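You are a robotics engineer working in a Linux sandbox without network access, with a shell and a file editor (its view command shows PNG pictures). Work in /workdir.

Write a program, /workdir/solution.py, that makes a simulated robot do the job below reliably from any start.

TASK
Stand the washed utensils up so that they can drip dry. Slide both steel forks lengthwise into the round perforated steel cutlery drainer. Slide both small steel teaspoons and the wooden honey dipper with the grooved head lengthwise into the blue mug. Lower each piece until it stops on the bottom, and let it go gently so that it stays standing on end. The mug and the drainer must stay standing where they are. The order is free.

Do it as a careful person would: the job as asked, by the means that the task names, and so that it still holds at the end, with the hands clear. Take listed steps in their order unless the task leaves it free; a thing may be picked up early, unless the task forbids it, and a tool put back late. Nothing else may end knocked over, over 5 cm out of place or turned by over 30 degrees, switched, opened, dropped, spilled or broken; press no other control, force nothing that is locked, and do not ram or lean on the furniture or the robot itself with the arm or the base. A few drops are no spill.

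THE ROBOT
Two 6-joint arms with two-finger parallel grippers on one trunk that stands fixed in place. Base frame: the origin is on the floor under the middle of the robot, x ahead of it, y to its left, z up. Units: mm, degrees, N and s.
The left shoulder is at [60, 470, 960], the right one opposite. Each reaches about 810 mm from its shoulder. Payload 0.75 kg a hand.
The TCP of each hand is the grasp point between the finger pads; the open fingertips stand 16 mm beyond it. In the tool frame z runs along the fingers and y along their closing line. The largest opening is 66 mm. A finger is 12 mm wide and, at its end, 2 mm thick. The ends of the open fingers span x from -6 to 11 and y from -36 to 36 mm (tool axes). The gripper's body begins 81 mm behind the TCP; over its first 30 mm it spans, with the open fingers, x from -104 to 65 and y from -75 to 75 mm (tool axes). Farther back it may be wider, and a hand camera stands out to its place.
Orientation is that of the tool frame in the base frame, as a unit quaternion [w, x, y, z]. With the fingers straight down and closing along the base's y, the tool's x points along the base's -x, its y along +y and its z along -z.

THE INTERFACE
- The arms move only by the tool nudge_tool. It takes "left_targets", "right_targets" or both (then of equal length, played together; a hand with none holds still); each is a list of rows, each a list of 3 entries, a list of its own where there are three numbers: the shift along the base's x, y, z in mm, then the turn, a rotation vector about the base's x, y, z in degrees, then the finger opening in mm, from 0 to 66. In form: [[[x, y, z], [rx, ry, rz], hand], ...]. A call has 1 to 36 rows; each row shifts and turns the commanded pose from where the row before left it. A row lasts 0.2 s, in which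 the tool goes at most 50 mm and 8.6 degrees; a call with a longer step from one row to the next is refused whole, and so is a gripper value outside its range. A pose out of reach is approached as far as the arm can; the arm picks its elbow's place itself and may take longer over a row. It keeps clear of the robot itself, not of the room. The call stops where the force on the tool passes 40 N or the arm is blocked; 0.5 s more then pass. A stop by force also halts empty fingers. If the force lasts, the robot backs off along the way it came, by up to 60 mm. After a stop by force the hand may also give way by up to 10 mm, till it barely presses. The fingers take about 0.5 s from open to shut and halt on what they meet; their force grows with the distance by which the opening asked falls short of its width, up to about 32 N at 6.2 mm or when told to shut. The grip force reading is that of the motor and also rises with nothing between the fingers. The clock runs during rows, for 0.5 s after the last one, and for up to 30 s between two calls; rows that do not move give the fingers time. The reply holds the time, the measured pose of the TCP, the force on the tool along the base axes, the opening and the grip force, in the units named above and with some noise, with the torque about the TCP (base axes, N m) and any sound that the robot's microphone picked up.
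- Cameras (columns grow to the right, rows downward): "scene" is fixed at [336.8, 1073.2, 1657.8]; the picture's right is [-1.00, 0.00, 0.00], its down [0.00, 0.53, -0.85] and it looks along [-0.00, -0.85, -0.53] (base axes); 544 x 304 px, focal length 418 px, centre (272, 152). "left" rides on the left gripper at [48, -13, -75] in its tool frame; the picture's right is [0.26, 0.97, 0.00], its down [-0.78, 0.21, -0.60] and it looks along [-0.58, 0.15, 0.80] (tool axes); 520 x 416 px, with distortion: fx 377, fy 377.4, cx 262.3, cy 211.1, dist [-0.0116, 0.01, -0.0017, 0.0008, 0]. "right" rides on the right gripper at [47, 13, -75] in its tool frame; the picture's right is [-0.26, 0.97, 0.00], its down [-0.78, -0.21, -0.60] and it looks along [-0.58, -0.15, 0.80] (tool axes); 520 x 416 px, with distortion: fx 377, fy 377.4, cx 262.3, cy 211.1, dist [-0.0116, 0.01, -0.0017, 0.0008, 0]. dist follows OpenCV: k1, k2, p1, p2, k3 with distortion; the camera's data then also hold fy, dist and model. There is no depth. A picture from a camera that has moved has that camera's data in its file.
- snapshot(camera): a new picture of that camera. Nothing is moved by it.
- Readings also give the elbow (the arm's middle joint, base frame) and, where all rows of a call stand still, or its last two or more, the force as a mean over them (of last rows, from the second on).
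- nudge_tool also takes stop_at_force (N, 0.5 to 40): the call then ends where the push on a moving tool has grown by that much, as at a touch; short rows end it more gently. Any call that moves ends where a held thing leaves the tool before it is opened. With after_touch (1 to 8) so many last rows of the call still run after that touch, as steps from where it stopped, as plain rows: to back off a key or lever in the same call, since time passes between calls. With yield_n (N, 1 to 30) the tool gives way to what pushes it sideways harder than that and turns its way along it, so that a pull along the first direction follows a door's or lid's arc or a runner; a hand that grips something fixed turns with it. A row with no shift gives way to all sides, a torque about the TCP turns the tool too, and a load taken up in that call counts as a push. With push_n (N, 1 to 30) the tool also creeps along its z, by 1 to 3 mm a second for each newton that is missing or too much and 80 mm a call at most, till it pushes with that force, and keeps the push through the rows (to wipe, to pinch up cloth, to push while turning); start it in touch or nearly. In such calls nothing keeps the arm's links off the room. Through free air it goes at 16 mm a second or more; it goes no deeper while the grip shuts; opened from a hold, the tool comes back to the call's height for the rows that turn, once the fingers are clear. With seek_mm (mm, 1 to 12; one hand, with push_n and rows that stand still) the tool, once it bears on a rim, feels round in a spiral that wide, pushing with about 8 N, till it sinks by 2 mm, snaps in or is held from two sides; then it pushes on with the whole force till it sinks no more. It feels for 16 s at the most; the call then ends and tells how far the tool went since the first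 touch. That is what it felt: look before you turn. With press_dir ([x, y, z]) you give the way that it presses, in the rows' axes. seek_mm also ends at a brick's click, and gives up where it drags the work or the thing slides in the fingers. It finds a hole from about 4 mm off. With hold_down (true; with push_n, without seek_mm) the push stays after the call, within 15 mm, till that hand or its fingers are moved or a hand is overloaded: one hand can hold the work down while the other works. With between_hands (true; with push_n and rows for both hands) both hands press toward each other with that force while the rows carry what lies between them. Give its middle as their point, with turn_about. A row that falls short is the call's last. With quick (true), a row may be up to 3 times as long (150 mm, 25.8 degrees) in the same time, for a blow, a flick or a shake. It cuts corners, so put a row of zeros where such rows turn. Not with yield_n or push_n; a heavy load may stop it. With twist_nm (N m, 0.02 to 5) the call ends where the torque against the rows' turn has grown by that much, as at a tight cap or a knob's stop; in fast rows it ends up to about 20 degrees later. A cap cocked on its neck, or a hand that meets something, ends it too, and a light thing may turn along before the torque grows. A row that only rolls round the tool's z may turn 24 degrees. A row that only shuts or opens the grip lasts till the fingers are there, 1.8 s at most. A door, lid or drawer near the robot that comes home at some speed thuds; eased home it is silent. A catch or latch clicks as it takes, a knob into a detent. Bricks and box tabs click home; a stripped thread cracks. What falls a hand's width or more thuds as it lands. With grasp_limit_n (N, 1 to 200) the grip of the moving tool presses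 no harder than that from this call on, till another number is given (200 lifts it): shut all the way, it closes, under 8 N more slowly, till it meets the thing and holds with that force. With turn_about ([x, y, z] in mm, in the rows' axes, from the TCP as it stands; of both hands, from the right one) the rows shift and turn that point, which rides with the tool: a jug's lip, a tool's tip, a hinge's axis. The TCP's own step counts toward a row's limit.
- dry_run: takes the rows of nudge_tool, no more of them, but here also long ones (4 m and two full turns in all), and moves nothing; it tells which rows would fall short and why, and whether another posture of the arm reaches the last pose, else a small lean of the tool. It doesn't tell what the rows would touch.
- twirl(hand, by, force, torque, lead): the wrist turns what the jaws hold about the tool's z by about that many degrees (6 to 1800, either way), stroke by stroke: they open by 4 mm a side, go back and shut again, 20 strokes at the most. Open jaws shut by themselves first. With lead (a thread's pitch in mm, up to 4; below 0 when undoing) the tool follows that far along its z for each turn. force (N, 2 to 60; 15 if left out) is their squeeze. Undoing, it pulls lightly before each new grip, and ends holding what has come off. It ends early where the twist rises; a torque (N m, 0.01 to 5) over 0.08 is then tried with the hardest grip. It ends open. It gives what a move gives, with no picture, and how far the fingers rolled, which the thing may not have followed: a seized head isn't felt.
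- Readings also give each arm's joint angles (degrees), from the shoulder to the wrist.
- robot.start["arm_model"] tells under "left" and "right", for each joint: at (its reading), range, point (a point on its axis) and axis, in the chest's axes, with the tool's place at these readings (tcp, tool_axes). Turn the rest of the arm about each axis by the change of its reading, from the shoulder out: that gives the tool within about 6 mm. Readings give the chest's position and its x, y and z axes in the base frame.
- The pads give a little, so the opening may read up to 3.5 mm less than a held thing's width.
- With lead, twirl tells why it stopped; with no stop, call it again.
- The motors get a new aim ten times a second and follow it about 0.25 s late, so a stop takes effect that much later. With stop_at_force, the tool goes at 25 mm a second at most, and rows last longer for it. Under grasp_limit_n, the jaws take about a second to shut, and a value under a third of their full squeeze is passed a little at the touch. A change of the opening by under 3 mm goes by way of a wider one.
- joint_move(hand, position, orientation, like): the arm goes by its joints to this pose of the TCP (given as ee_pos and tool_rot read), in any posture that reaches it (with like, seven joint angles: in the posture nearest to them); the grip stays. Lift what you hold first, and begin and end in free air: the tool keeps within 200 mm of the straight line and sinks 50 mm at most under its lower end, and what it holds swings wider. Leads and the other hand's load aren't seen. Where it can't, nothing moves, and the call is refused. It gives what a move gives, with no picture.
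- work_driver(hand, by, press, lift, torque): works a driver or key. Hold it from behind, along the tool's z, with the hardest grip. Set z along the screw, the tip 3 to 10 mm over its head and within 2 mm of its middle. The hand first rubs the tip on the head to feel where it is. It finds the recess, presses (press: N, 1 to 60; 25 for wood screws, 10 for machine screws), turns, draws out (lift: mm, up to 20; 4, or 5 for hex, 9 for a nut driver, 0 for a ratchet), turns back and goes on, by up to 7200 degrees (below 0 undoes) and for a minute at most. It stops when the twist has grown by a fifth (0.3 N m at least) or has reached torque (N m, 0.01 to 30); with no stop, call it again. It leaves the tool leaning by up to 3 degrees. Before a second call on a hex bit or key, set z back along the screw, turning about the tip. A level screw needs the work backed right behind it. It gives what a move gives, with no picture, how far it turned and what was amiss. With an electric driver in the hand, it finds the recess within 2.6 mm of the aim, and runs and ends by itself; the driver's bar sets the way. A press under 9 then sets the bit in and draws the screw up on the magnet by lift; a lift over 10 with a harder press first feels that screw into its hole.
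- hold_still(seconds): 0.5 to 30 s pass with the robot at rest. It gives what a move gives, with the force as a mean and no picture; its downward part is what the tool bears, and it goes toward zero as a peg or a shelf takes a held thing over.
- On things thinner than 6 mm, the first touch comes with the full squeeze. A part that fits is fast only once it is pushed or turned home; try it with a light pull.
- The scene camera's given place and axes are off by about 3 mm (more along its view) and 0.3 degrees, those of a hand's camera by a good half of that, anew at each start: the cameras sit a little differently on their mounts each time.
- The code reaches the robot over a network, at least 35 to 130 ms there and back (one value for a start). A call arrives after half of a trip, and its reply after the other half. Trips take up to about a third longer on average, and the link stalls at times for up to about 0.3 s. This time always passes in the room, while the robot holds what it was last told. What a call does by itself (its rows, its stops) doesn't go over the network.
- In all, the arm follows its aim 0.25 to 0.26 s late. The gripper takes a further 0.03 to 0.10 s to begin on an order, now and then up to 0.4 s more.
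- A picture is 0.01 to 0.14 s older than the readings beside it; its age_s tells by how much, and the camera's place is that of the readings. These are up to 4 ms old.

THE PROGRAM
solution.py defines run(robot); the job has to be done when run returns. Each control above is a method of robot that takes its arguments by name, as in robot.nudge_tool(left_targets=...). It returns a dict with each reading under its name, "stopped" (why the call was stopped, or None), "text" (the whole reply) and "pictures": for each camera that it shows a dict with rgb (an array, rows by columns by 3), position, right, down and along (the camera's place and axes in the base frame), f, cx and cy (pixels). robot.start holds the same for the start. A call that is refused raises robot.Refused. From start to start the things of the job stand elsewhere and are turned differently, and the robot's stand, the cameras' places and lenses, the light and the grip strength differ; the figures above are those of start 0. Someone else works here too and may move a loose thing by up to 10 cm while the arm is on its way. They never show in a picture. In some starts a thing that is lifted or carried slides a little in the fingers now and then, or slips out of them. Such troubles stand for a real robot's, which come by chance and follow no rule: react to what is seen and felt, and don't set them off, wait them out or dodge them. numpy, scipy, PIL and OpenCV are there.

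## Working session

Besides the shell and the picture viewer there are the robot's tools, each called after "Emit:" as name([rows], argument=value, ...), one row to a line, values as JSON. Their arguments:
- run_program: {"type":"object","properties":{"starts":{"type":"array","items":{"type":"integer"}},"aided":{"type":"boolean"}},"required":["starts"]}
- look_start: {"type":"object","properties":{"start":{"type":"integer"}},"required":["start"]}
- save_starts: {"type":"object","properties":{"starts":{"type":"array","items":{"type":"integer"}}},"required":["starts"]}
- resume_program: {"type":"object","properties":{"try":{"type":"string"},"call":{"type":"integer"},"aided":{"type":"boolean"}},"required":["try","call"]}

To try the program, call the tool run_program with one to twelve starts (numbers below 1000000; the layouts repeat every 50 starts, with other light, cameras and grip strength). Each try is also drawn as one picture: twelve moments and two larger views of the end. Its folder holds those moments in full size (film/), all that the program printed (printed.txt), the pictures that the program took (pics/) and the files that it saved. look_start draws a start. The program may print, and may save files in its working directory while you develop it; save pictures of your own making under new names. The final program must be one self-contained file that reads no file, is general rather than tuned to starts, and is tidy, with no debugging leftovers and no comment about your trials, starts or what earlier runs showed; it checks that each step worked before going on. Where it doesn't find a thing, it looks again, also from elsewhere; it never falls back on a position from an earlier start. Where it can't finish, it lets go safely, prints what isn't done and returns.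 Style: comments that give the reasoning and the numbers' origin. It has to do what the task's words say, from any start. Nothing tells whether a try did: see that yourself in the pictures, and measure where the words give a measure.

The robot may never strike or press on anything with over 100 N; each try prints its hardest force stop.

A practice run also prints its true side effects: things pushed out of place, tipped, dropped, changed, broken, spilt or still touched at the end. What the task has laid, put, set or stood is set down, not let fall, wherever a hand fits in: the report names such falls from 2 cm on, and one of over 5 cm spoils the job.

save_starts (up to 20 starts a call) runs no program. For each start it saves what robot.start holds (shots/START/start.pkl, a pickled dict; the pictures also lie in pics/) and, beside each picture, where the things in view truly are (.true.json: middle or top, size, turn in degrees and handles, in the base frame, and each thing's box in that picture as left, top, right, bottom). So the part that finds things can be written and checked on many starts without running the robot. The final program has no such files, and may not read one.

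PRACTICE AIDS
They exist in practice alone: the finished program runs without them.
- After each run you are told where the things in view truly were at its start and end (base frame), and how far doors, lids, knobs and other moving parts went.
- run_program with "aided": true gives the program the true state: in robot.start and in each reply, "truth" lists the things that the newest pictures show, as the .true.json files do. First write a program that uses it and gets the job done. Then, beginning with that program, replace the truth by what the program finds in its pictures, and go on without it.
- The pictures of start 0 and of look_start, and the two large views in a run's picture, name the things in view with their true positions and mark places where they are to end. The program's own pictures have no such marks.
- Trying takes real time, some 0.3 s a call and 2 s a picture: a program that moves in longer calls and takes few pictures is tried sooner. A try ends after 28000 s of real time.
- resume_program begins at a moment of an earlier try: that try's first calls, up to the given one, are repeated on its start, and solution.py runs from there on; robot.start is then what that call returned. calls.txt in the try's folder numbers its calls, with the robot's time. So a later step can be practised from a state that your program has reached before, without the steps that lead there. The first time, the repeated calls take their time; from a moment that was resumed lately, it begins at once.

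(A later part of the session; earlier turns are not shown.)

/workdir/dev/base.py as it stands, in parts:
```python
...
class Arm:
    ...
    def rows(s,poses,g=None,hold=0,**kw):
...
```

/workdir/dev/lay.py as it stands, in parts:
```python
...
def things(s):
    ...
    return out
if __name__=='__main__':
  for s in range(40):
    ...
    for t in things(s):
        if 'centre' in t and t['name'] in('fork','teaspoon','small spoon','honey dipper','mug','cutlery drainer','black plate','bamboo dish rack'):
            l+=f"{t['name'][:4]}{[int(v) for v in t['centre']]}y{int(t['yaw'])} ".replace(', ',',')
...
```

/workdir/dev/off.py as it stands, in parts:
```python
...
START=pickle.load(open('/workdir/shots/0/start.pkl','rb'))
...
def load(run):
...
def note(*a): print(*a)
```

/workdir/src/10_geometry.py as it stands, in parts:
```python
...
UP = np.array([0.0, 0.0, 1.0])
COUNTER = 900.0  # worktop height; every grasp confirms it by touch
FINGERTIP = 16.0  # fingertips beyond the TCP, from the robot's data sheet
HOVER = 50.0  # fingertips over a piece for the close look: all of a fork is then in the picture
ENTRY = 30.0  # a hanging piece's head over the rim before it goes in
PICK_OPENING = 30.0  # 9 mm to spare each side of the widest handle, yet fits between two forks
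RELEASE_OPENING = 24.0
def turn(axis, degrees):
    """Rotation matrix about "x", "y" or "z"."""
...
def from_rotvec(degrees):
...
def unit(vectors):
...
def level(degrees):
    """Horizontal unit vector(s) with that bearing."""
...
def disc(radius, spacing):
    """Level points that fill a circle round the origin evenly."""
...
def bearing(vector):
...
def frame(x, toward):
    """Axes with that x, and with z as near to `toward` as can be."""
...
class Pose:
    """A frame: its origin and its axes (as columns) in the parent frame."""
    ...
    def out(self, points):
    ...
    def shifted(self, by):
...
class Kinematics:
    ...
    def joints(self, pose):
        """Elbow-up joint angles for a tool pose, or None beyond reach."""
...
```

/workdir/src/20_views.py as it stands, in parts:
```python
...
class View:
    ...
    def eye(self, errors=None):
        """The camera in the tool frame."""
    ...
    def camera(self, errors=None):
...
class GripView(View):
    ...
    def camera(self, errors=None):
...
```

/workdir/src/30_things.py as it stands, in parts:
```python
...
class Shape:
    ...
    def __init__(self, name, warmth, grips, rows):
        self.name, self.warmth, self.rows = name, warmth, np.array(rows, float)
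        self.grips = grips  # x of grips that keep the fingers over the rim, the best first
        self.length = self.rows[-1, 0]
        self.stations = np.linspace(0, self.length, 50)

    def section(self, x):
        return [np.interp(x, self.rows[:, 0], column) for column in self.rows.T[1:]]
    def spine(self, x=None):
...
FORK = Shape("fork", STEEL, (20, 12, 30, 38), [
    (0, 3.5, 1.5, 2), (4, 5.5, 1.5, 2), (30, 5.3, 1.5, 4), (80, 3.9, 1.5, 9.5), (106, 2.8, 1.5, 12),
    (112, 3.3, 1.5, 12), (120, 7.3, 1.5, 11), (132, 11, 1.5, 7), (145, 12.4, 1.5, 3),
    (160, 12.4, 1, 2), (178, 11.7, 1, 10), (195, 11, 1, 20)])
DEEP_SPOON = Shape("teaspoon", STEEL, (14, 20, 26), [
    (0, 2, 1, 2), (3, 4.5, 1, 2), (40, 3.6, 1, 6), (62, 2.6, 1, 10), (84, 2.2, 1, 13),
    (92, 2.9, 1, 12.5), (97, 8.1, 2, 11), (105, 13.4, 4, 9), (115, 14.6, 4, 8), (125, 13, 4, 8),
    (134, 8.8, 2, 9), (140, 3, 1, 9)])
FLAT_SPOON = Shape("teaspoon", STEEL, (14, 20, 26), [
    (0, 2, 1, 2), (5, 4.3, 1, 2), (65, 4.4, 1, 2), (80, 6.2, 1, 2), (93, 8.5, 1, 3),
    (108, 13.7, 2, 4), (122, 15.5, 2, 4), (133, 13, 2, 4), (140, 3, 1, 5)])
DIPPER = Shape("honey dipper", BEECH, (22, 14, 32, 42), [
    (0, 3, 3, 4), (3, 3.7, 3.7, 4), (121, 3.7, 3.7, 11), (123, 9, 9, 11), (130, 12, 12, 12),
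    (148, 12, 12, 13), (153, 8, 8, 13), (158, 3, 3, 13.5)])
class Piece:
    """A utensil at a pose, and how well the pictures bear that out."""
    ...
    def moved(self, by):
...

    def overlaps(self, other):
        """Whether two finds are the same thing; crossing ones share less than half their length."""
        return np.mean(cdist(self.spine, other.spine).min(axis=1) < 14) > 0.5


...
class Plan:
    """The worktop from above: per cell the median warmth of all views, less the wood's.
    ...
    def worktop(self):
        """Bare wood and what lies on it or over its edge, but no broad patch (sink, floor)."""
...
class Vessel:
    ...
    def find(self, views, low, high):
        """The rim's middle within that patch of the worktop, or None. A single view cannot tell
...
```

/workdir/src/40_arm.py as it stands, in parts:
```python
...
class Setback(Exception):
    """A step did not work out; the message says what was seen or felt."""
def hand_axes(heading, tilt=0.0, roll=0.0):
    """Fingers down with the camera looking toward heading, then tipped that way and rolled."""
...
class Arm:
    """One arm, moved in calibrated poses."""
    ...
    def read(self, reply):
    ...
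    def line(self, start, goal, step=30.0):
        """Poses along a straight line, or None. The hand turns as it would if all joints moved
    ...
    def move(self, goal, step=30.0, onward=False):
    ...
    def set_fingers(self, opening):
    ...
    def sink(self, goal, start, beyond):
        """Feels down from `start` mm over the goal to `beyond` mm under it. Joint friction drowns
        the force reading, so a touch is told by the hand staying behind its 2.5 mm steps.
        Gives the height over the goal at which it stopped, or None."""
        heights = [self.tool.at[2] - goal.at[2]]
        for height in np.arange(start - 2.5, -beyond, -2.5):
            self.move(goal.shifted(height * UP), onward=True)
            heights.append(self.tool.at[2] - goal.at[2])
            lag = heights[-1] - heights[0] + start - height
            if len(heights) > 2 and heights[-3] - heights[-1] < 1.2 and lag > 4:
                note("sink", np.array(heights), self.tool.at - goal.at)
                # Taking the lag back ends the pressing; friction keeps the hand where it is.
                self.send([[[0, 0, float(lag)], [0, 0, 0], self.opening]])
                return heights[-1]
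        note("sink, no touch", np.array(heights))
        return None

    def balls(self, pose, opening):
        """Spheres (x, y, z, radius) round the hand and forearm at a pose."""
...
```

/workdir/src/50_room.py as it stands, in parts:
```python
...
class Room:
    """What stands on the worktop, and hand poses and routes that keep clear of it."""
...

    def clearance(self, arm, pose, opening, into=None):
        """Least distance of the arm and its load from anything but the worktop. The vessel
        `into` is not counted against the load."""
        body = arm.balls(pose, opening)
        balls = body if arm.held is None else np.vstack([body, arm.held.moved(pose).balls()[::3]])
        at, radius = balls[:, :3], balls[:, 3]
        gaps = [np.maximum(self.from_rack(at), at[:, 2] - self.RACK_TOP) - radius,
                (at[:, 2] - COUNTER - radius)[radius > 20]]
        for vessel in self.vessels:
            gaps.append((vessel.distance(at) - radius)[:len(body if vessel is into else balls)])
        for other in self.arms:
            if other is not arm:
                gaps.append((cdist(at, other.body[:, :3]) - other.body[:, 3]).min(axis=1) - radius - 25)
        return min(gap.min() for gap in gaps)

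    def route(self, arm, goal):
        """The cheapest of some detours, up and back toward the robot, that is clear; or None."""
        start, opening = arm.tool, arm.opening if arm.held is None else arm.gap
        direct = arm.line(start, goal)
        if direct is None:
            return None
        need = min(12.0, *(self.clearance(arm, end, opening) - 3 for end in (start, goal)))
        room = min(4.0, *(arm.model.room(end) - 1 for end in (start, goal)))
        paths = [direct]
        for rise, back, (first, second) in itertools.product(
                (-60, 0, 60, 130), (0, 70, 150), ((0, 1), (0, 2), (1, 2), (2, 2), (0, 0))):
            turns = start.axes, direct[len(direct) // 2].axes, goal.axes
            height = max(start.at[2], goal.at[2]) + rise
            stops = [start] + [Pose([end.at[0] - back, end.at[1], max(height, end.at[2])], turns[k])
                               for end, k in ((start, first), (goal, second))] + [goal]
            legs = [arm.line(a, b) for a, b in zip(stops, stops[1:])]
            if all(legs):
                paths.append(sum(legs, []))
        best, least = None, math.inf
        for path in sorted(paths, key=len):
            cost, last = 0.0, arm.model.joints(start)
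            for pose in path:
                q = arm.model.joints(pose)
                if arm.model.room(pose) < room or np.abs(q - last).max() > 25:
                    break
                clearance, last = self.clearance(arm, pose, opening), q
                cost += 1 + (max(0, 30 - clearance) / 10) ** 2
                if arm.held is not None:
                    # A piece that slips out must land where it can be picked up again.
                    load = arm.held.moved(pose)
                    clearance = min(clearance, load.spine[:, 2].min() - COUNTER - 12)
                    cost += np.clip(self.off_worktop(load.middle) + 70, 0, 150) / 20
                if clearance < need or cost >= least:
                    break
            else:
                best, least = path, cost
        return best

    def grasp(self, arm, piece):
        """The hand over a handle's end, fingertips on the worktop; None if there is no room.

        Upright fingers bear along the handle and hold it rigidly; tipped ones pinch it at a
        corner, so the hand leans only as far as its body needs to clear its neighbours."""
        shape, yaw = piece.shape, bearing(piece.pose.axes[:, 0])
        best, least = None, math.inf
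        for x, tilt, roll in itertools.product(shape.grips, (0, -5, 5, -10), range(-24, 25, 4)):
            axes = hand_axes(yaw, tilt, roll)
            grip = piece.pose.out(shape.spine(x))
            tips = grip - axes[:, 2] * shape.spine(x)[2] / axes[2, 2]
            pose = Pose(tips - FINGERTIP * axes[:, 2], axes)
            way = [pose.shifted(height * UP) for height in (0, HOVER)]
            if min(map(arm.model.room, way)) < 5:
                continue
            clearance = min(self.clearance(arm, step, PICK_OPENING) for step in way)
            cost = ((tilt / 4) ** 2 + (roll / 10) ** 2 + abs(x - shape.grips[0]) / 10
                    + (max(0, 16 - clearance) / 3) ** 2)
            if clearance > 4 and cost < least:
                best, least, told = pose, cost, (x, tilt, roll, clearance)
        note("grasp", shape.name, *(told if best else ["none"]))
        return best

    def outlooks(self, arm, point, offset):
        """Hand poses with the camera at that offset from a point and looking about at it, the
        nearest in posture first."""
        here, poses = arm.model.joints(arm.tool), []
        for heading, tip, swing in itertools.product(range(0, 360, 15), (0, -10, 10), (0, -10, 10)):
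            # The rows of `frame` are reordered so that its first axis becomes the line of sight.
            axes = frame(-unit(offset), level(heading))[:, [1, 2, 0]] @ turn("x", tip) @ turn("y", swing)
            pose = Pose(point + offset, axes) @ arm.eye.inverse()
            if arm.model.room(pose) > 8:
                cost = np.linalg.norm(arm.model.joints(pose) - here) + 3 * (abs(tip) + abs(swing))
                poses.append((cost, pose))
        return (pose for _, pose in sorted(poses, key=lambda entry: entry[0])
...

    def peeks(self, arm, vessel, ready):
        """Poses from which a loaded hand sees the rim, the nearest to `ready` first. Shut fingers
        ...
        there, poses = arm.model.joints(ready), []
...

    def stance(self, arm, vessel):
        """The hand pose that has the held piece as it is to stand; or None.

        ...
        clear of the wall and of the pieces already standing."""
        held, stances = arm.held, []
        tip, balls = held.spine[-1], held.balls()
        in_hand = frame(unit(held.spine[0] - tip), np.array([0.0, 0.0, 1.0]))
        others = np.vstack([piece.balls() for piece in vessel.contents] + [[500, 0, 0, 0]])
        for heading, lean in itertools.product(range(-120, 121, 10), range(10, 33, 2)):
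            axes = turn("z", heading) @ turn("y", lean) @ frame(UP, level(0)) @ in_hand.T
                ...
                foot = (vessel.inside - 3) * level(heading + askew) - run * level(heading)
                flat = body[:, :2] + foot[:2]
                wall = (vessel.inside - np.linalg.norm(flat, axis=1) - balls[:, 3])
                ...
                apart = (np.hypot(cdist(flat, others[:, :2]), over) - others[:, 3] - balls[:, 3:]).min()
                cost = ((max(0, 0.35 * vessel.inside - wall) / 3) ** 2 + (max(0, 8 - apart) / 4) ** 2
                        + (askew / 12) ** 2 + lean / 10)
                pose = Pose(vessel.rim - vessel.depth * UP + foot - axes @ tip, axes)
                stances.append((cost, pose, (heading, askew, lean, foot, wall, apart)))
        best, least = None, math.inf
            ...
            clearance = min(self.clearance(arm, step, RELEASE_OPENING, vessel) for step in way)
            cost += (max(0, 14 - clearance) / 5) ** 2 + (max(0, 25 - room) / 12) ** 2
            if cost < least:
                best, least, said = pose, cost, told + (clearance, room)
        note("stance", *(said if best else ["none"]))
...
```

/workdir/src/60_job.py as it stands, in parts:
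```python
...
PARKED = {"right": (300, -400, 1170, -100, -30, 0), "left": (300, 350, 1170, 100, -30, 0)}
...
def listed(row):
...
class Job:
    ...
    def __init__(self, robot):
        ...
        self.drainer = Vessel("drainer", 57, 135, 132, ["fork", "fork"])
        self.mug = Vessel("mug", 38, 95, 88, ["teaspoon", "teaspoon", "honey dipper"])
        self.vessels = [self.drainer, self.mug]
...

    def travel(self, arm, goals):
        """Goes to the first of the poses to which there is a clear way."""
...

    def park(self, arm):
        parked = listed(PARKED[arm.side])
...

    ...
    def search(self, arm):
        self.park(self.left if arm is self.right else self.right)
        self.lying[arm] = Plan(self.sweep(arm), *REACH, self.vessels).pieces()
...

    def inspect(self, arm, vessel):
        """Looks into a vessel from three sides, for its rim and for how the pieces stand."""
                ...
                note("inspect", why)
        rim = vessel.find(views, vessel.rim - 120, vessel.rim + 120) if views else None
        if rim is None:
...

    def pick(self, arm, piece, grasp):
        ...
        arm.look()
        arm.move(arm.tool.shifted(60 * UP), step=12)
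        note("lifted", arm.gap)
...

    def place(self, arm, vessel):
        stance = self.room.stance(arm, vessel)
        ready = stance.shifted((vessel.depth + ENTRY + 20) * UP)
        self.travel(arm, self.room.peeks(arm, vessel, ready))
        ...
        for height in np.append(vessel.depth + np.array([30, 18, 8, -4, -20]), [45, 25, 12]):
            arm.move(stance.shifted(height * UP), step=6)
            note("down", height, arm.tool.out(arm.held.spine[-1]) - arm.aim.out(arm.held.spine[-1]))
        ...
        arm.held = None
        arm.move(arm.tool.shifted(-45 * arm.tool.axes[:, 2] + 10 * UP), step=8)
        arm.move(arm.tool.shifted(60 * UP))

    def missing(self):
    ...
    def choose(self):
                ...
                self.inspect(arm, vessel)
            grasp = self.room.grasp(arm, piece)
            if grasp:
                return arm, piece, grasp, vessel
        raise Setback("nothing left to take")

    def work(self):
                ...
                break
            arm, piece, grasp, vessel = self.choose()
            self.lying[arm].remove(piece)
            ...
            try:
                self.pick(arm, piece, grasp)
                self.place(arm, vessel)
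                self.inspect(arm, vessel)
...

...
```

View /workdir/v/a.png

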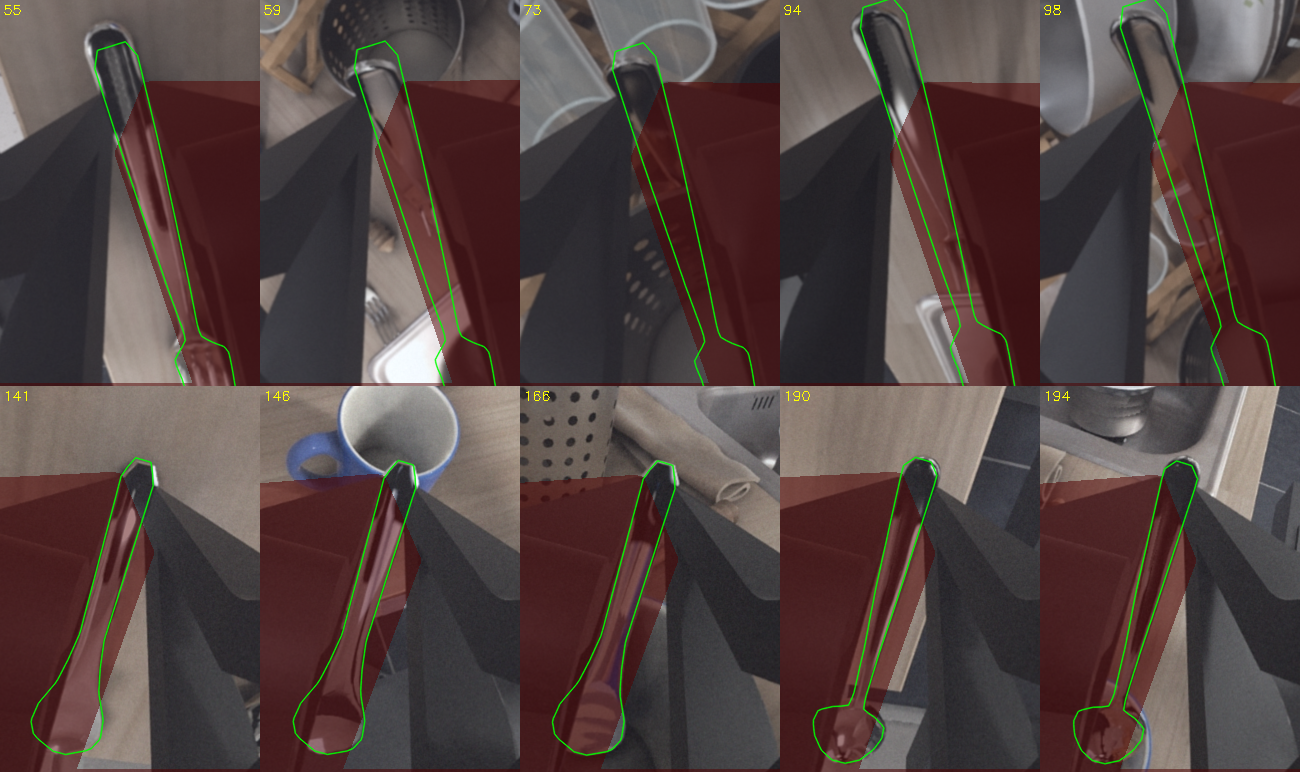

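```bash
cd /workdir
python3 - <<'E'
s=open('src/50_room.py').read()
a=s.index('    def outlooks');b=s.index('    def peeks')
s=s[:a]+'''    def raising(self, arm):
        """A path that raises the held piece like a ladder, its head just over the worktop.

        Held level, a fork's weight is enough to swing it down in a weak pinch. That torque goes
        with how steeply the fingers point down, so the head leaves only when they no longer do."""
        start, held = arm.tool, arm.held
        lying = held.moved(start)
        along = level(bearing(lying.pose.axes[:, 0]))
        floor = (lying.balls() @ [0, 0, 1, -1]).min()
        need = min(12.0, self.clearance(arm, start, arm.gap) - 1)
        best, least = arm.line(start, start.shifted(50 * UP), 12), math.inf
        for rise, roll, drag in itertools.product((30, 45, 62), range(-54, 55, 18), (0, 1)):
            path = []
            for share in np.linspace(0, 1, 15)[1:]:
                axes = (from_rotvec(share * rise * np.cross(UP, along))
                        @ from_rotvec(share * roll * along) @ start.axes)
                piece = held.moved(Pose(start.at, axes))
                shift = (1 - drag) * (lying.spine[-1] - piece.spine[-1])
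                shift[2] = floor + 2 + 4 * share - (piece.balls() @ [0, 0, 1, -1]).min()
                path.append(Pose(start.at + shift, axes))
            path += [path[-1].shifted(height * UP) for height in (12, 26, 40)]
            room = min(map(arm.model.room, path))
            if room < min(6.0, arm.model.room(start) - 1):
                continue
            clearance = min(self.clearance(arm, pose, arm.gap) for pose in path)
            cost = (10 * max(0.45, -axes[2, 2]) + abs(roll) / 100 + max(0, 30 - clearance) / 20
                    + max(0, 25 - room) / 20 + max(0, self.off_worktop(path[-1].at) + 50) / 100)
            if clearance > need and cost < least:
                best, least, told = path, cost, (rise, roll, drag, clearance, room)
        note("raising", *(told if least < math.inf else ["none"]))
        return best

    def outlooks(self, arm, point, distances, fault):
        """Hand poses from which the camera has a point well in view, the best first.

        fault(offset) tells how badly a camera at that offset from the point would do."""
        here, poses = arm.model.joints(arm.tool), []
        for heading, tilt, roll in itertools.product(range(0, 360, 15), range(-20, -111, -15), (0, -25, 25)):
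            axes = hand_axes(heading, tilt, roll)
            for distance, spot in itertools.product(distances, ((0, 0), (0, -0.2), (-0.25, -0.2), (0.25, -0.2))):
                pose = Pose(point - axes @ arm.eye.out(distance * np.array([*spot, 1])), axes)
                cost = fault(pose.out(arm.eye.at) - point)
                if cost < 10 and arm.model.room(pose) > 8:
                    poses.append((cost + np.abs(spot).sum() + np.linalg.norm(arm.model.joints(pose) - here) / 100, pose))
        return (pose for _, pose in sorted(poses, key=lambda entry: entry[0])
                if self.clearance(arm, pose, arm.WIDE) > 25)

'''+s[b:]
a=s.index('        for heading, lean in itertools.product(range(-120');b=s.index('                flat = body')
s=s[:a]+'''        for heading, aside, lean in itertools.product(range(-120, 121, 10), (0, 180), range(10, 33, 2)):
            toward = heading + aside
            axes = from_rotvec(lean * level(toward + 90)) @ frame(UP, level(heading)) @ in_hand.T
            body = (balls[:, :3] - tip) @ axes.T - vessel.depth * UP
            run = body[np.abs(body[:, 2]).argmin()] @ level(toward)
            # Coming down, each part passes everything that is above its final place.
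            over = np.maximum(body[:, None, 2] - others[:, 2], 0)
            for askew in (0, -8, 8, -16, 16):
                foot = (vessel.inside - 3) * level(toward + askew) - run * level(toward)
'''+s[b:]
s=s.replace("(heading, askew, lean, foot, wall, apart)","(heading, aside, askew, lean, foot, wall, apart)")
s=s.replace("            if cost < least:\n                best, least, said","            if clearance > 5 and cost < least:\n                best, least, said")
s=s.replace("[radius > 20]]","[radius > 16]]")
s=s.replace("cost += np.clip(self.off_worktop(load.middle) + 70, 0, 150) / 20","cost += np.clip(self.off_worktop(load.middle) + 70, 0, 150) / 20\n                    cost += 30 * max(0, -pose.axes[2, 2] - 0.55)  # see raising")
open('src/50_room.py','w').write(s)
s=open('src/40_arm.py').read()
s=s.replace('''        for height in np.arange(start - 2.5, -beyond, -2.5):
''','''        for height in np.arange(start - 2.5, -beyond - 15, -2.5):
            if heights[-1] < -beyond:
                break
''')
open('src/40_arm.py','w').write(s)
s=open('src/10_geometry.py').read()
s=s.replace("ENTRY = 30.0","ENTRY = 40.0")
open('src/10_geometry.py','w').write(s)
s=open('src/60_job.py').read()
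a=s.index('    def inspect');b=s.index('        rim = vessel.find(views, vessel.rim - 120')
s=s[:a]+'''    def look_at(self, arm, point, distances, fault, count):
        """Up to so many views of a point, from places at least 50 mm apart."""
        views = []
        arm.opening = arm.WIDE

        def fault_or_same(offset):
            return fault(offset) + 10 * any(
                np.linalg.norm(np.cross(view.camera().at - point, unit(offset))) < 50 for view in views)

        for _ in range(count):
            path = self.way(arm, self.room.outlooks(arm, point, distances, fault_or_same))
            if path:
                arm.follow(path)
                views.append(arm.look())
        note("looked", arm.side, [view.camera().at - point for view in views])
        return views

    def watch(self, arm, vessel):
        """The other hand's views of the hanging piece and the rim under it."""
        def fault(offset):
            sight = unit(offset) @ arm.tool.axes
            return ((abs(sight[1]) - 0.7) / 0.2) ** 2 + ((unit(offset)[2] - 0.45) / 0.25) ** 2 + np.linalg.norm(offset) / 150

        return self.look_at(self.other(arm), vessel.rim + 80 * UP, (280, 350, 430), fault, 2)

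    def inspect(self, arm, vessel):
        """Looks into a vessel from three places, for its rim and for how the pieces stand."""
        views = self.look_at(arm, vessel.rim, [110 + 2 * vessel.radius],
                             lambda offset: 10 * np.linalg.norm(unit(offset)[:2]), 3)
'''+s[b:]
a=s.index('    def travel');b=s.index('    def park')
s=s[:a]+'''    def other(self, arm):
        return self.left if arm is self.right else self.right

    def way(self, arm, goals):
        """A clear path to the first of the poses that has one, or None."""
        paths = (self.room.route(arm, goal) for goal in itertools.islice(goals, 6))
        return next(filter(None, paths), None)

    def travel(self, arm, goals):
        arm.follow(self.way(arm, goals))

'''+s[b:]
s=s.replace("self.park(self.left if arm is self.right else self.right)","self.park(self.other(arm))")
s=s.replace("arm.move(arm.tool.shifted(60 * UP), step=12)","arm.follow(self.room.raising(arm))")
a=s.index('        ready = stance');b=s.index('            arm.move(stance.shifted(height')
s=s[:a]+'''        if stance is None:
            raise Setback("no stance")
        self.travel(arm, [stance.shifted((vessel.depth + ENTRY) * UP)])
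        self.watch(arm, vessel)
        arm.look()
        for height in np.append(vessel.depth + np.array([25, 15, 6, -4, -20]), [45, 25, 12]):
'''+s[b:]
s=s.replace("        arm.move(arm.tool.shifted(60 * UP))\n","        self.park(self.other(arm))\n")
open('src/60_job.py','w').write(s)
E
cat > dev/fake.py <<'E'
"planner check without the simulator: python3 dev/fake.py FROM TO [verbose]"
import os;os.chdir('/workdir');os.environ['OMP_NUM_THREADS']=os.environ['OPENBLAS_NUM_THREADS']='1'
from off import *
import off,types
from lay import things
NOTES=[];off.note=lambda*a:NOTES.append(a)
SH={'fork':FORK,'teaspoon':DEEP_SPOON,'small spoon':FLAT_SPOON,'honey dipper':DIPPER}
class A(Arm):
    tool=None
    def __init__(s,side): 
        s.tool=listed(PARKED[side]);Arm.__init__(s,types.SimpleNamespace(start=START),side);s.steep=0
    def follow(s,poses,onward=False):
        if poses is None: raise Setback('no way, line %s'%[sys._getframe(k).f_code.co_name for k in(1,2)])
        if s.held is not None and sys._getframe(1).f_code.co_name=='travel': NOTES.append(('steep',max(-p.axes[2,2] for p in poses),len(poses)))
        s.aim=s.tool=poses[-1];s.gap=max(s.opening,8);s.body=s.balls(s.tool,s.gap)
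    def send(s,rows): s.gap=max(s.opening,8)
    def look(s,*a): c=s.tool@s.eye;return types.SimpleNamespace(camera=lambda:c)
    def sink(s,goal,*a): s.follow([goal]);return 0.
def build(n):
    T=[t for t in things(n) if 'centre' in t];g=lambda k:[t for t in T if t['name']==k]
    sh=np.array(g('small spoon')[0]['centre'])-[409,284,902];off.Arm=lambda r,side:A(side);J=Job(None)
    m=g('mug')[0];J.mug.rim=np.array([*m['centre'][:2],995])-18.5*level(m['yaw']);J.mug.handle=m['yaw']
    J.drainer.rim=np.array([*(g('cutlery drainer')[0]['centre'] if g('cutlery drainer') else sh+[610,-129,0])[:2],1035.])
    P=Plan.__new__(Plan);x,y=np.mgrid[150:750:2.,-540:420:2.];P.points=np.dstack([x,y,x*0+906]);u=P.points-sh
    o=(u-[651,94,0])@turn('z',10);P.rack=lambda:np.maximum.accumulate((abs(o[...,0])<180)&(abs(o[...,1])<126),0);P.bare=(u[...,0]>295)&(u[...,1]>-315)&(u[...,1]<365)
    J.room=Room(J.arms,J.vessels,P);ps=[]
    for t in T:
        if t['name'] in SH:
            s=SH[t['name']];yaw=t['yaw']+{'small spoon':90,'honey dipper':-90}.get(t['name'],0)
            ps.append(Piece(s,Pose(np.array([*t['centre'][:2],900])-s.length/2*level(yaw),turn('z',yaw)),.5))
    J.lying={a:list(ps) for a in J.arms};J.lying[J.left]=J.lying[J.right];J.survey=lambda:0;J.search=lambda a:0
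    for v in J.vessels: v.find=lambda *a,v=v:v.rim
    off.fit_lying=lambda v,s,m,y,lift:Piece(s,Pose(m-s.length/2*level(y),turn('z',y)),.5)
    return J
def f(x): return '%.2g'%x if isinstance(x,float) and abs(x)<10 else '%d'%x if isinstance(x,float) else str(np.int32(x)).replace('\n','') if isinstance(x,(np.ndarray,list)) else str(x)
if __name__=='__main__':
    off.print=lambda*a:0;ALL={}
    for n in range(int(sys.argv[1]),int(sys.argv[2])):
        NOTES.clear();t=time.time();J=build(n)
        try: J.work()
        except Setback as e: NOTES.append(('SETBACK',e))
        ALL[n]=list(NOTES)
        for a in NOTES:
            if len(sys.argv)>3 and a[0] in('=====','stance','raising','looked','steep','grasp') or a[0]=='SETBACK' or 'none' in map(str,a): print(n,*map(f,a))
        if len(sys.argv)>3: print('time',time.time()-t)
    pickle.dump(ALL,open(f'/tmp/fake{sys.argv[1]}.pkl','wb'))
E
python3 dev/fake.py 0 1 v
```

```text
0 looked right [[-42 -36 228] [-82   0 213] [-50 -86 205]]
0 grasp fork 20 0 0 29
0 ===== fork right [ 345 -230  907] 0.5
0 raising 62 -18 0 42 32
0 stance 0 180 0 10 [-27   0   0] 23 519 24 40
0 steep 0.98 30
0 looked left [[-254  330  172] [-255  241  108]]
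0 looked right [[ -43  -47  214] [-105  -17  209] [ -29 -121  185]]
0 grasp fork 20 0 0 86
0 ===== fork right [ 402 -209  907] 0.5
0 raising 45 -54 0 46 39
0 stance 80 180 0 10 [ -4 -27   0] 23 7.6 24 29
0 steep 1 30
0 looked left [[-254  330  172] [-255  241  108]]
0 looked right [[-14 -62 214] [-78 -17 209] [-61 -87 209]]
0 looked left [[-17   5 194] [ 29  27 185] [ 28 -49 177]]
0 grasp teaspoon 14 0 0 63
0 ===== teaspoon left [312 252 907] 0.5
0 raising 62 18 0 61 33
0 stance -20 0 0 16 [ 9 -3  0] 11 455 18 38
0 steep 1 25
0 looked right [[  98 -237  109] [  43 -237  141]]
0 looked left [[  2  28 183] [-30 -16 192] [ 55  14 177]]
0 grasp teaspoon 20 0 0 17
0 ===== teaspoon left [409 284 902] 0.5
0 raising 62 -18 0 22 39
0 stance -90 0 -8 30 [-4 20  0] 10 5.7 12 25
0 steep 0.51 12
0 looked right [[ 157 -204  109] [ 144 -186  161]]
0 looked left [[-17   5 194] [ 29  27 185] [ 28 -49 177]]
0 looked right [[-15  -9 194] [ 35 -18 185] [-62   0 179]]
0 grasp honey dipper 22 0 8 16
0 ===== honey dipper right [ 469 -178  908] 0.5
0 raising 62 0 1 20 37
0 stance 20 0 16 18 [-1  8  0] 10 -8.6 11 40
0 steep 0.63 52
0 looked left [[ 68 218 161] [ 32 250 132]]
0 looked right [[  9 -27 183] [-32   8 192] [-38 -51 184]]
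time 12.194648027420044
```

```bash
cd /workdir && python3 - <<'E'
s=open('src/50_room.py').read()
a=s.index('        paths = [direct]');b=s.index('        best, least = None, math.inf\n        for path in')
s=s[:a]+'''        # Half way, the fingers point away from the shoulder: there the wrist can change sides.
        outward = bearing((start.at + goal.at) / 2 - arm.model.shoulder)
        turns = (start.axes, direct[len(direct) // 2].axes, hand_axes(outward + 180, -57), goal.axes)
        paths = [direct]
        for rise, back, pair in itertools.product(
                (-60, 0, 60, 130), (0, 70, 150), itertools.combinations_with_replacement(turns, 2)):
            height = max(start.at[2], goal.at[2]) + rise
            stops = [start] + [Pose([end.at[0] - back, end.at[1], max(height, end.at[2])], axes)
                               for end, axes in zip((start, goal), pair)] + [goal]
            if min(map(arm.model.room, stops)) > room:
                paths.append(sum(map(arm.line, stops, stops[1:]), []))
'''+s[b:]
s=s.replace('''                if self.clearance(arm, pose, arm.WIDE) > 25)
''','''                if self.in_sight(arm, pose.out(arm.eye.at), point) and self.clearance(arm, pose, arm.WIDE) > 25)
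''')
s=s.replace('''    def outlooks(''','''    def in_sight(self, arm, eye, point):
        """Whether neither the rack nor the other arm is in the way."""
        ray = np.linspace(eye, point, 25)
        return self.from_rack(ray).min() > 10 and all(
            (cdist(ray, other.body[:, :3]) - other.body[:, 3]).min() > 15
            for other in self.arms if other is not arm)

    def outlooks(''')
a=s.index('    def peeks');b=s.index('    def stance');s=s[:a]+s[b:]
s=s.replace("itertools.product(range(-120, 121, 10), (0, 180), range(10, 33, 2)):","itertools.product(range(-140, 141, 10), held.shape.backs, range(10, 31, 2)):")
s=s.replace("(max(0, 0.35 * vessel.inside - wall) / 3) ** 2","(max(0, 8 - wall) / 2) ** 2")
s=s.replace("+ (max(0, 25 - room) / 12) ** 2\n","+ (max(0, 20 - room) / 12) ** 2\n            cost += np.linalg.norm(arm.model.joints(pose) - here) / 400\n")
s=s.replace("        held, stances = arm.held, []\n","        held, here, stances = arm.held, arm.model.joints(arm.tool), []\n")
open('src/50_room.py','w').write(s)
s=open('src/30_things.py').read()
s=s.replace('''        self.length = self.rows[-1, 0]
''','''        self.length = self.rows[-1, 0]
        # Directions in which it can lean without rolling; 0 is onto the side it lay on.
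        self.backs = range(-90, 91, 30) if self.rows[1, 1] == self.rows[1, 2] else (0, 180)
''')
open('src/30_things.py','w').write(s)
E
cat > dev/fs.py <<'E'
import pickle,glob,numpy as np,collections
np.set_printoptions(precision=2,suppress=True,linewidth=200)
A={}
for f in('/tmp/fake0.pkl','/tmp/fake25.pkl'): A.update(pickle.load(open(f,'rb')))
S=collections.defaultdict(list)
for n,N in A.items():
    k=0;prev=None
    for a in N:
        if a[0]=='=====': k+=1
        if a[0]=='grasp' and len(a)>3: S[k+1,'groll'].append(abs(a[4]));S[k+1,'gtilt'].append(a[3]);S[k+1,'gclear'].append(a[5])
        if a[0]=='raising' and len(a)>2: S[k,'raise'].append(np.cos(np.radians(a[1]))*np.cos(np.radians(a[2])))
        if a[0]=='stance' and len(a)>2:
            for nm,j in(('heading',1),('aside',2),('lean',4),('wall',6),('apart',7),('clear',8),('room',9)): S[k,nm].append(a[j])
        if a[0]=='steep': S[k,'steep'].append(a[1])
        if a[0]=='looked': S[k,'watch' if prev=='steep' else 'inspect'].append(len(a[2]))
        prev=a[0]
for k in range(6): print(k,*[f"{nm}{np.percentile(v,[0,10,50,100])}".replace('  ',' ').replace('  ',' ') for (j,nm),v in S.items() if j==k])
E
(python3 dev/fake.py 0 25 > /tmp/f0.txt &  python3 dev/fake.py 25 50 > /tmp/f1.txt; wait); cat /tmp/f0.txt /tmp/f1.txt | cut -c1-150| head -40; python3 dev/fs.py
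```

```text
2 stance none
2 SETBACK no stance 8
2 SETBACK nothing left to take
8 stance none
8 SETBACK no stance 8
8 SETBACK nothing left to take
9 stance none
9 SETBACK no stance 8
9 SETBACK nothing left to take
11 raising none
13 raising none
15 stance none
15 SETBACK no stance 8
15 SETBACK nothing left to take
16 raising none
16 grasp honey dipper none
16 grasp honey dipper none
16 SETBACK nothing left to take
23 stance none
23 SETBACK no stance 8
23 stance none
23 SETBACK no stance 8
23 stance none
23 SETBACK no stance 8
23 SETBACK nothing left to take
26 stance none
26 SETBACK no stance 8
26 SETBACK nothing left to take
35 stance none
35 SETBACK no stance 8
35 stance none
35 SETBACK no stance 8
35 stance none
35 SETBACK no stance 8
35 SETBACK nothing left to take
44 stance none
44 SETBACK no stance 8
44 SETBACK nothing left to take
45 stance none
45 SETBACK no stance 8
0 inspect[3. 3. 3. 3.]
1 groll[0. 0. 0. 8.] gtilt[-5. 0. 0. 0.] gclear[14.3 15.5 31.5 86. ] raise[0.3 0.4 0.4 0.5] heading[-10. 0. 70. 90.] aside[180. 180. 180. 180.] lean[10. 10. 10. 10.] wall[22.9 23.4 23.8 23.8] apart[488.1 492. 496.1 519.8] clear[ 7. 16. 24.4 24.5] room[26.1 29.1 35.8 45.3] steep[0.2 0.3 0.4 0.4] watch[2. 2. 2. 2.] inspect[3. 3. 3. 3.]
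2 groll[ 0. 0. 0. 12.] gtilt[-5. 0. 0. 0.] gclear[14.2 15. 27.8 86. ] raise[0.3 0.4 0.4 0.5] heading[-20. 0. 5. 90.] aside[180. 180. 180. 180.] lean[10. 10. 10. 10.] wall[18. 21.1 23.4 23.8] apart[ 4. 6.5 7.7 519.8] clear[ 7. 11.9 24.4 24.7] room[15.3 25.7 36. 45.3] steep[0.3 0.3 0.8 1. ] watch[2. 2. 2. 2.] inspect[3. 3. 3. 3.]
3 groll[0. 0. 0. 8.] gtilt[0. 0. 0. 0.] gclear[15.9 16.5 18.4 86. ] raise[0.4 0.4 0.4 0.5] heading[-110. -100. -80. 0.] aside[0. 0. 0. 0.] lean[12. 12. 12. 24.] wall[ 7.2 7.4 7.4 19.4] apart[455.8 461.5 482.5 494.4] clear[ 8. 11.6 12.7 16.8] room[10.2 15.1 26.6 47.3] steep[0.4 0.4 0.4 1. ] watch[2. 2. 2. 2.] inspect[3. 3. 3. 3.]
4 groll[ 0. 0. 0. 24.] gtilt[-10. -5. 0. 0.] gclear[ 8.3 13.2 17. 56.8] raise[0.4 0.4 0.4 0.5] heading[-110. -90. -20. 20.] aside[0. 0. 0. 0.] lean[10. 12. 15. 30.] wall[ 1.7 7. 8.6 17.8] apart[-5.2 5.2 6.9 15.7] clear[ 5.1 7.6 9.9 14.4] room[ 7.1 9.8 18.5 52.6] steep[0.3 0.4 0.6 1. ] watch[2. 2. 2. 2.] inspect[3. 3. 3. 3.]
5 groll[ 4. 8. 8. 24.] gtilt[-10. -5. 0. 5.] gclear[ 6.7 10.7 16.4 19.8] raise[0.4 0.4 0.4 0.8] heading[-30. -10. 40. 100.] aside[-90. 30. 90. 90.] lean[12. 14. 16. 28.] wall[ 4.2 6.2 10.7 16.4] apart[ -6.7 -3.3 5.9 488. ] clear[ 5.2 8.2 15.3 35.8] room[13.8 21.3 32.3 48.5] steep[0.3 0.4 0.5 0.9] watch[2. 2. 2. 2.] inspect[3. 3. 3. 3.]
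```

```bash
cd /workdir && python3 - <<'E'
import sys;sys.path.insert(0,'dev')
from fake import *
A={}
for g in('/tmp/fake0.pkl','/tmp/fake25.pkl'): A.update(pickle.load(open(g,'rb')))
for n in (2,8,9,23,35,16,11):
    J=build(n);print(n,'mug',f(J.mug.rim[:2]),J.mug.handle,'dr',f(J.drainer.rim[:2]),'dip',[f(p.spine[0]) for p in J.lying[J.left] if p.shape is DIPPER],'|',' | '.join(' '.join(map(f,a[1:5]+a[7:])) for a in A[n] if a[0]=='stance'))
E
```

```text
2 mug [443  -8] 168.0 dr [ 660 -129] dip ['[519 -99 904]'] | 70 180 0 10 496 24 28 | none | -80 0 0 12 482 12 26 | -30 0 8 30 13 9.9 15 | 80 60 8 14 -6.7 10 26
8 mug [327  28] -92.0 dr [ 560 -129] dip ['[419 -99 904]'] | 70 180 0 10 496 24 44 | 0 180 -8 10 10 23 44 | -80 0 0 12 482 11 18 | none | 20 30 0 16 8.4 23 41
9 mug [ 304 -162] 2.0 dr [ 560 -229] dip ['[ 419 -199  904]'] | none | 80 180 0 10 491 14 29 | -40 0 0 12 465 15 21 | -90 0 -8 22 6.4 10 15 | 30 60 0 14 -0.072 13 33
23 mug [ 313 -108] -1.0 dr [ 532 -190] dip ['[ 419 -149  904]'] | none | 90 180 0 10 487 14 25 | -100 0 0 12 488 11 31 | none | none
35 mug [ 391 -166] 114.0 dr [ 610 -229] dip ['[ 469 -199  904]'] | 70 180 0 10 496 24 38 | none | none | none | 90 0 0 22 487 10 48
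16 mug [349 -77] -93.0 dr [ 558 -202] dip ['[ 469 -149  904]'] | 0 180 0 10 519 17 43 | 90 180 0 10 11 24 25 | -100 0 0 12 488 11 36 | -10 0 8 14 6.9 8.8 24
11 mug [298 -37] 34.0 dr [ 507 -151] dip ['[419 -99 904]'] | 90 180 0 10 488 14 28 | 10 180 0 10 7.7 14 40 | -100 0 0 14 488 13 34 | 0 0 8 14 7.4 8.5 34 | 30 90 0 16 6.6 35 44
```

```bash
cd /workdir && python3 - <<'E'
s=open('src/50_room.py').read()
a=s.index('    def grasp');b=s.index('    def raising')
s=s[:a]+'''    def grasp(self, arm, piece, grips, limit=math.inf):
        """The hand at one of those places along a piece; None if none costs less than limit.

        Upright fingers bear along the handle and hold it rigidly; tipped ones pinch it at a
        corner, so the hand leans only as far as its body needs to clear its neighbours."""
        best, least = None, limit
        for x, tilt, roll in itertools.product(grips, (0, -5, 5, -10), range(-24, 25, 4)):
            cost = (tilt / 4) ** 2 + (roll / 10) ** 2 + abs(x - grips[0]) / 10
            way = [piece.hand(x, tilt, roll).shifted(height * UP) for height in (0, HOVER)]
            if cost >= least or min(map(arm.model.room, way)) < 5:
                continue
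            clearance = min(self.clearance(arm, step, PICK_OPENING) for step in way)
            cost += (max(0, 16 - clearance) / 3) ** 2
            if clearance > 4 and cost < least:
                best, least, told = way[0], cost, (x, tilt, roll, clearance, cost)
        note("grasp", piece.shape.name, *(told if best else ["none"]))
        return best

    def spot(self, arm, others):
        """The shortest shift that brings the held piece to open worktop, or None."""
        piece = arm.held.moved(arm.tool)
        taken = np.vstack([other.spine for other in others] + [np.zeros(3)])
        best, least = None, math.inf
        for shift in disc(140, 15):
            hand = piece.hand(piece.shape.grips[0]).shifted(shift)
            way = [arm.tool.shifted(share * shift + height * UP)
                   for share, height in ((0.3, 30), (0.6, 30), (1, 0))]
            if min(map(arm.model.room, way + [hand])) < 6:
                continue
            cost = (np.linalg.norm(shift) / 40
                    + (max(0, 30 - cdist(piece.spine + shift, taken).min()) / 6) ** 2
                    + max(0, self.off_worktop(piece.spine + shift).max() + 10) / 5
                    + (max(0, 22 - self.clearance(arm, hand, PICK_OPENING, loaded=False)) / 4) ** 2)
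            if cost < least and min(self.clearance(arm, pose, PICK_OPENING) for pose in way) > 4:
                best, least = shift, cost
        note("spot", best, least)
        return best

'''+s[b:]
a=s.index('    def stance')
s=s[:a]+'''    def stance(self, arm, vessel, swings):
        """The hand pose that has the held piece as it is to stand; or None.

        The head is on the bottom and the handle just short of the rim, if possible flat against
        it, so the piece neither falls nor rolls when let go. The straight way down to there is
        clear of the wall and of the pieces already standing. A piece that swings in the pinch
        can be made to lean only sideways."""
        held, here, stances = arm.held, arm.model.joints(arm.tool), []
        tip, balls = held.spine[-1], held.balls()
        in_hand = frame(unit(held.spine[0] - tip), -held.pose.axes[:, 2])
        others = np.vstack([piece.balls() for piece in vessel.contents] + [[500, 0, 0, 0]])
        for heading, aside, lean in itertools.product(
                range(-132, 133, 12), (90, 270) if swings else range(0, 360, 30), (9, 12, 15, 19, 23, 28)):
            toward = heading + aside
            axes = from_rotvec(lean * level(toward + 90)) @ frame(UP, level(heading)) @ in_hand.T
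            central = Pose(vessel.rim - vessel.depth * UP - axes @ tip, axes)
            if arm.model.room(central) < 0:
                continue
            body = central.out(balls[:, :3]) - vessel.rim
            run = body[np.abs(body[:, 2]).argmin()] @ level(toward)
            # Coming down, each part passes everything that is above its final place.
            over = np.maximum(body[:, None, 2] - others[:, 2], 0)
            for askew in (0, -8, 8, -16, 16):
                foot = (vessel.inside - 3) * level(toward + askew) - run * level(toward)
                flat = body[:, :2] + foot[:2]
                wall = vessel.inside - np.linalg.norm(flat, axis=1) - balls[:, 3]
                wall = wall[body[:, 2] < 30 - vessel.depth].min()
                apart = (np.hypot(cdist(flat, others[:, :2]), over) - others[:, 3] - balls[:, 3:]).min()
                cost = ((max(0, 8 - wall) / 2) ** 2 + (max(0, 8 - apart) / 4) ** 2 + (askew / 12) ** 2
                        + lean / 10 + 2 * held.shape.flatness * abs(level(aside)[1]))
                stances.append((cost, central.shifted(foot), (heading, aside, askew, lean, foot, wall, apart)))
        best, least = None, math.inf
        for cost, pose, told in sorted(stances, key=lambda stance: stance[0]):
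            if cost >= least:
                break
            way = [pose.shifted(height * UP) for height in (0, 30, 60, vessel.depth + ENTRY)]
            way.append(pose.shifted(-40 * pose.axes[:, 2] + 15 * UP))
            room = min(map(arm.model.room, way))
            if room < 6 or self.clearance(arm, pose, RELEASE_OPENING, loaded=False) < 5:
                continue
            clearance = min(self.clearance(arm, step, RELEASE_OPENING, loaded=False) for step in way)
            cost += ((max(0, 14 - clearance) / 5) ** 2 + (max(0, 20 - room) / 12) ** 2
                     + np.linalg.norm(arm.model.joints(pose) - here) / 200)
            if clearance > 5 and cost < least:
                best, least, said = pose, cost, told + (clearance, room)
        note("stance", *(said if best else ["none"]))
        return best
'''
a=s.index('    def clearance');b=s.index('        for other in self.arms:')
s=s[:a]+'''    def clearance(self, arm, pose, opening, loaded=True):
        """Least distance of the arm and its load from anything; only the fingers and the load,
        whose spheres are the small ones, may touch the worktop."""
        balls = arm.balls(pose, opening)
        if loaded and arm.held:
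            balls = np.vstack([balls, arm.held.moved(pose).balls()[::3]])
        at, radius = balls[:, :3], balls[:, 3]
        gaps = [np.maximum(self.from_rack(at), at[:, 2] - self.RACK_TOP) - radius,
                (at[:, 2] - COUNTER - radius)[radius > 16]]
        gaps += [vessel.distance(at) - radius for vessel in self.vessels]
'''+s[b:]
s=s.replace("cost += 30 * max(0, -pose.axes[2, 2] - 0.55)","cost += 80 * max(0, -pose.axes[2, 2] - 0.55)")
open('src/50_room.py','w').write(s)
s=open('src/30_things.py').read()
s=s.replace('''        # Directions in which it can lean without rolling; 0 is onto the side it lay on.
        self.backs = range(-90, 91, 30) if self.rows[1, 1] == self.rows[1, 2] else (0, 180)
''','''        self.flatness = 1 - self.rows[1, 2] / self.rows[1, 1]  # of the handle; 0 if it is round
''')
s=s.replace('''    def overlaps(self''','''    def hand(self, x, tilt=0.0, roll=0.0):
        """The hand that straddles the lying piece at x, fingertips on the worktop."""
        axes, grip = hand_axes(bearing(self.pose.axes[:, 0]), tilt, roll), self.shape.spine(x)
        return Pose(self.pose.out(grip) - axes[:, 2] * (grip[2] / axes[2, 2] + FINGERTIP), axes)

    def overlaps(self''')
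open('src/30_things.py','w').write(s)
s=open('src/60_job.py').read()
a=s.index('        arm.look()\n        arm.follow(self.room.raising');b=s.index('        if stance is None:')
s=s[:a]+'''
    def lay(self, arm, pose):
        """Sets the held piece down flat, with the hand at that pose, and gives it as it lies."""
        arm.move(pose.shifted(30 * UP), step=12)
        arm.move(pose.shifted(11 * UP), step=6)
        arm.sink(pose, 11, 10)
        piece, arm.held = arm.held.moved(pose), None
        arm.set_fingers(PICK_OPENING)
        arm.move(pose.shifted(HOVER * UP), step=12)
        return piece

    def take(self, arm, piece):
        """Grips a piece by its handle's end. If that end is hemmed in, the piece is first
        gripped farther along and laid where there is room."""
        grips = piece.shape.grips
        grasp = self.room.grasp(arm, piece, grips, limit=2.2)
        if grasp is None:
            middle = self.room.grasp(arm, piece, piece.shape.length * np.array([0.5, 0.58, 0.4, 0.3]))
            if middle:
                self.pick(arm, piece, middle)
                shift = self.room.spot(arm, self.lying[arm])
                pose = arm.tool
                arm.move(pose.shifted(30 * UP), step=10)
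                piece = self.lay(arm, pose.shifted(0 if shift is None else shift))
            grasp = self.room.grasp(arm, piece, grips)
        if grasp is None:
            raise Setback(f"there is no room for the hand at the {piece.shape.name}")
        self.pick(arm, piece, grasp)
        arm.look()
        arm.follow(self.room.raising(arm))
        arm.look()

    def place(self, arm, vessel):
        stance = self.room.stance(arm, vessel, False)
'''+s[b:]
s=s.replace('''            grasp = self.room.grasp(arm, piece)
            if grasp:
                return arm, piece, grasp, vessel
''','''            return arm, piece, vessel
''').replace("arm, piece, grasp, vessel = self.choose()","arm, piece, vessel = self.choose()").replace("                self.pick(arm, piece, grasp)\n                self.place","                self.take(arm, piece)\n                self.place")
s=s.replace("-45 * arm.tool.axes[:, 2] + 10 * UP","-40 * arm.tool.axes[:, 2] + 15 * UP")
open('src/60_job.py','w').write(s)
E
sed -i "s/or 'none' in map(str,a)/or a[0]=='spot' or 'none' in map(str,a) and a[0]!='grasp'/" dev/fake.py
time (python3 dev/fake.py 0 25 > /tmp/f0.txt &  python3 dev/fake.py 25 50 > /tmp/f1.txt; wait); cat /tmp/f0.txt /tmp/f1.txt | cut -c1-150| head -40 | tr '\n' ';'; python3 dev/fs.py
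```

```text
2 spot [-30 -33   0] 1.1;4 spot [-39 -21   0] 1.2;5 spot [-58 -14   0] 1.5;6 spot [-18 -41   0] 1.1;8 spot [ 18 133   0] 3.8;9 spot [-60   0   0] 7.2;9 spot [-18 -41   0] 1.1;11 spot [-69 -28   0] 1.9;13 raising none;13 spot [-44 -39   0] 2.5;14 spot [-44   7   0] 1.1;15 spot [-18  41   0] 1.1;15 spot [-18 -41   0] 1.1;16 raising none;16 spot [-71 -55   0] 3.5;19 spot [ 11 119   0] 3;20 spot [ 39 113   0] 3;22 spot [32 99  0] 2.9;23 spot [-58  14   0] 5.8;23 spot [-73  14   0] 1.9;23 spot [-53 -53   0] 2.7;24 spot [-58  14   0] 1.5;25 spot [-58 -14   0] 1.5;26 spot [-58 -14   0] 6.3;28 spot [ 17 -24   0] 0.75;29 spot [-18 -41   0] 1.1;30 spot [42 14  0] 5.5;30 spot [-22 -19   0] 0.89;32 spot [-10  28   0] 0.76;34 spot [-58  14   0] 1.5;35 spot [-104    7    0] 5.8;35 spot [-18 -41   0] 2.9;37 spot [-18 -41   0] 1.1;38 spot [-44   7   0] 1.2;39 spot [-62 -41   0] 2.1;40 spot [ 18 103   0] 2.6;42 spot [-58  14   0] 1.5;44 spot [88 14  0] 3.5;45 spot [-39  21   0] 11;45 spot [-39 -21   0] 1.5;0 inspect[3. 3. 3. 3.]
1 raise[0.28 0.41 0.45 0.47] heading[-12. 0. 72. 84.] aside[180. 180. 180. 180.] lean[9. 9. 9. 9.] wall[21.58 21.58 21.58 21.58] apart[490.62 490.62 495.81 521.56] clear[13.43 20.75 30.71 30.71] room[24.64 27.76 37.09 44.59] steep[0.22 0.35 0.38 0.41] watch[2. 2. 2. 2.] inspect[3. 3. 3. 3.]
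2 groll[0. 0. 0. 8.] gtilt[0. 0. 0. 0.] gclear[14.92 17.13 39.24 86. ] raise[0.28 0.38 0.45 0.47] heading[-12. 0. 0. 108.] aside[150. 180. 180. 240.] lean[9. 9. 9. 9.] wall[14.15 19.1 21.58 21.58] apart[ 6.24 6.24 7.76 16.46] clear[12.49 16.32 27.72 30.71] room[15.46 23.9 35.43 46.62] steep[0.29 0.33 0.69 1. ] watch[2. 2. 2. 2.] inspect[3. 3. 3. 3.]
3 groll[ 0. 0. 0. 12.] gtilt[0. 0. 0. 0.] gclear[14.24 15.57 31.44 86. ] raise[0.38 0.42 0.45 0.47] heading[-108. -96. -84. 0.] aside[ 0. 0. 0. 330.] lean[12. 12. 12. 19.] wall[ 7.38 7.38 7.74 11.11] apart[454.12 462.28 483.97 494.26] clear[ 9.44 11.64 13.13 15.45] room[10.39 15.99 27. 46.55] steep[0.38 0.41 0.45 0.99] watch[2. 2. 2. 2.] inspect[3. 3. 3. 3.]
4 groll[0. 0. 0. 8.] gtilt[0. 0. 0. 0.] gclear[15.86 16.53 18.44 86. ] raise[0.38 0.42 0.45 0.47] heading[-108. -96. -24. 12.] aside[ 30. 30. 30. 330.] lean[12. 12. 15. 28.] wall[ 6.32 6.78 8.11 19.4 ] apart[ 4.98 6.45 8. 16.16] clear[ 7.03 10.62 12.14 17.3 ] room[ 9.09 18.08 31.22 47.71] steep[0.35 0.41 0.45 1. ] watch[2. 2. 2. 2.] inspect[3. 3. 3. 3.]
5 groll[ 0. 0. 0. 24.] gtilt[-5. 0. 0. 0.] gclear[15. 16.53 17.81 56.76] raise[0.45 0.45 0.45 0.47] heading[-12. 0. 72. 120.] aside[ 30. 60. 90. 270.] lean[12. 12. 15. 15.] wall[4.17 4.34 9.3 9.63] apart[-1.97 -0.36 5.36 9.17] clear[ 6.97 11.65 14.67 23.59] room[ 9.93 18.22 29.52 48.78] steep[0.34 0.35 0.42 0.68] watch[2. 2. 2. 2.] inspect[3. 3. 3. 3.]
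real	7m32.341s
user	14m55.238s
sys	0m0.162s
```

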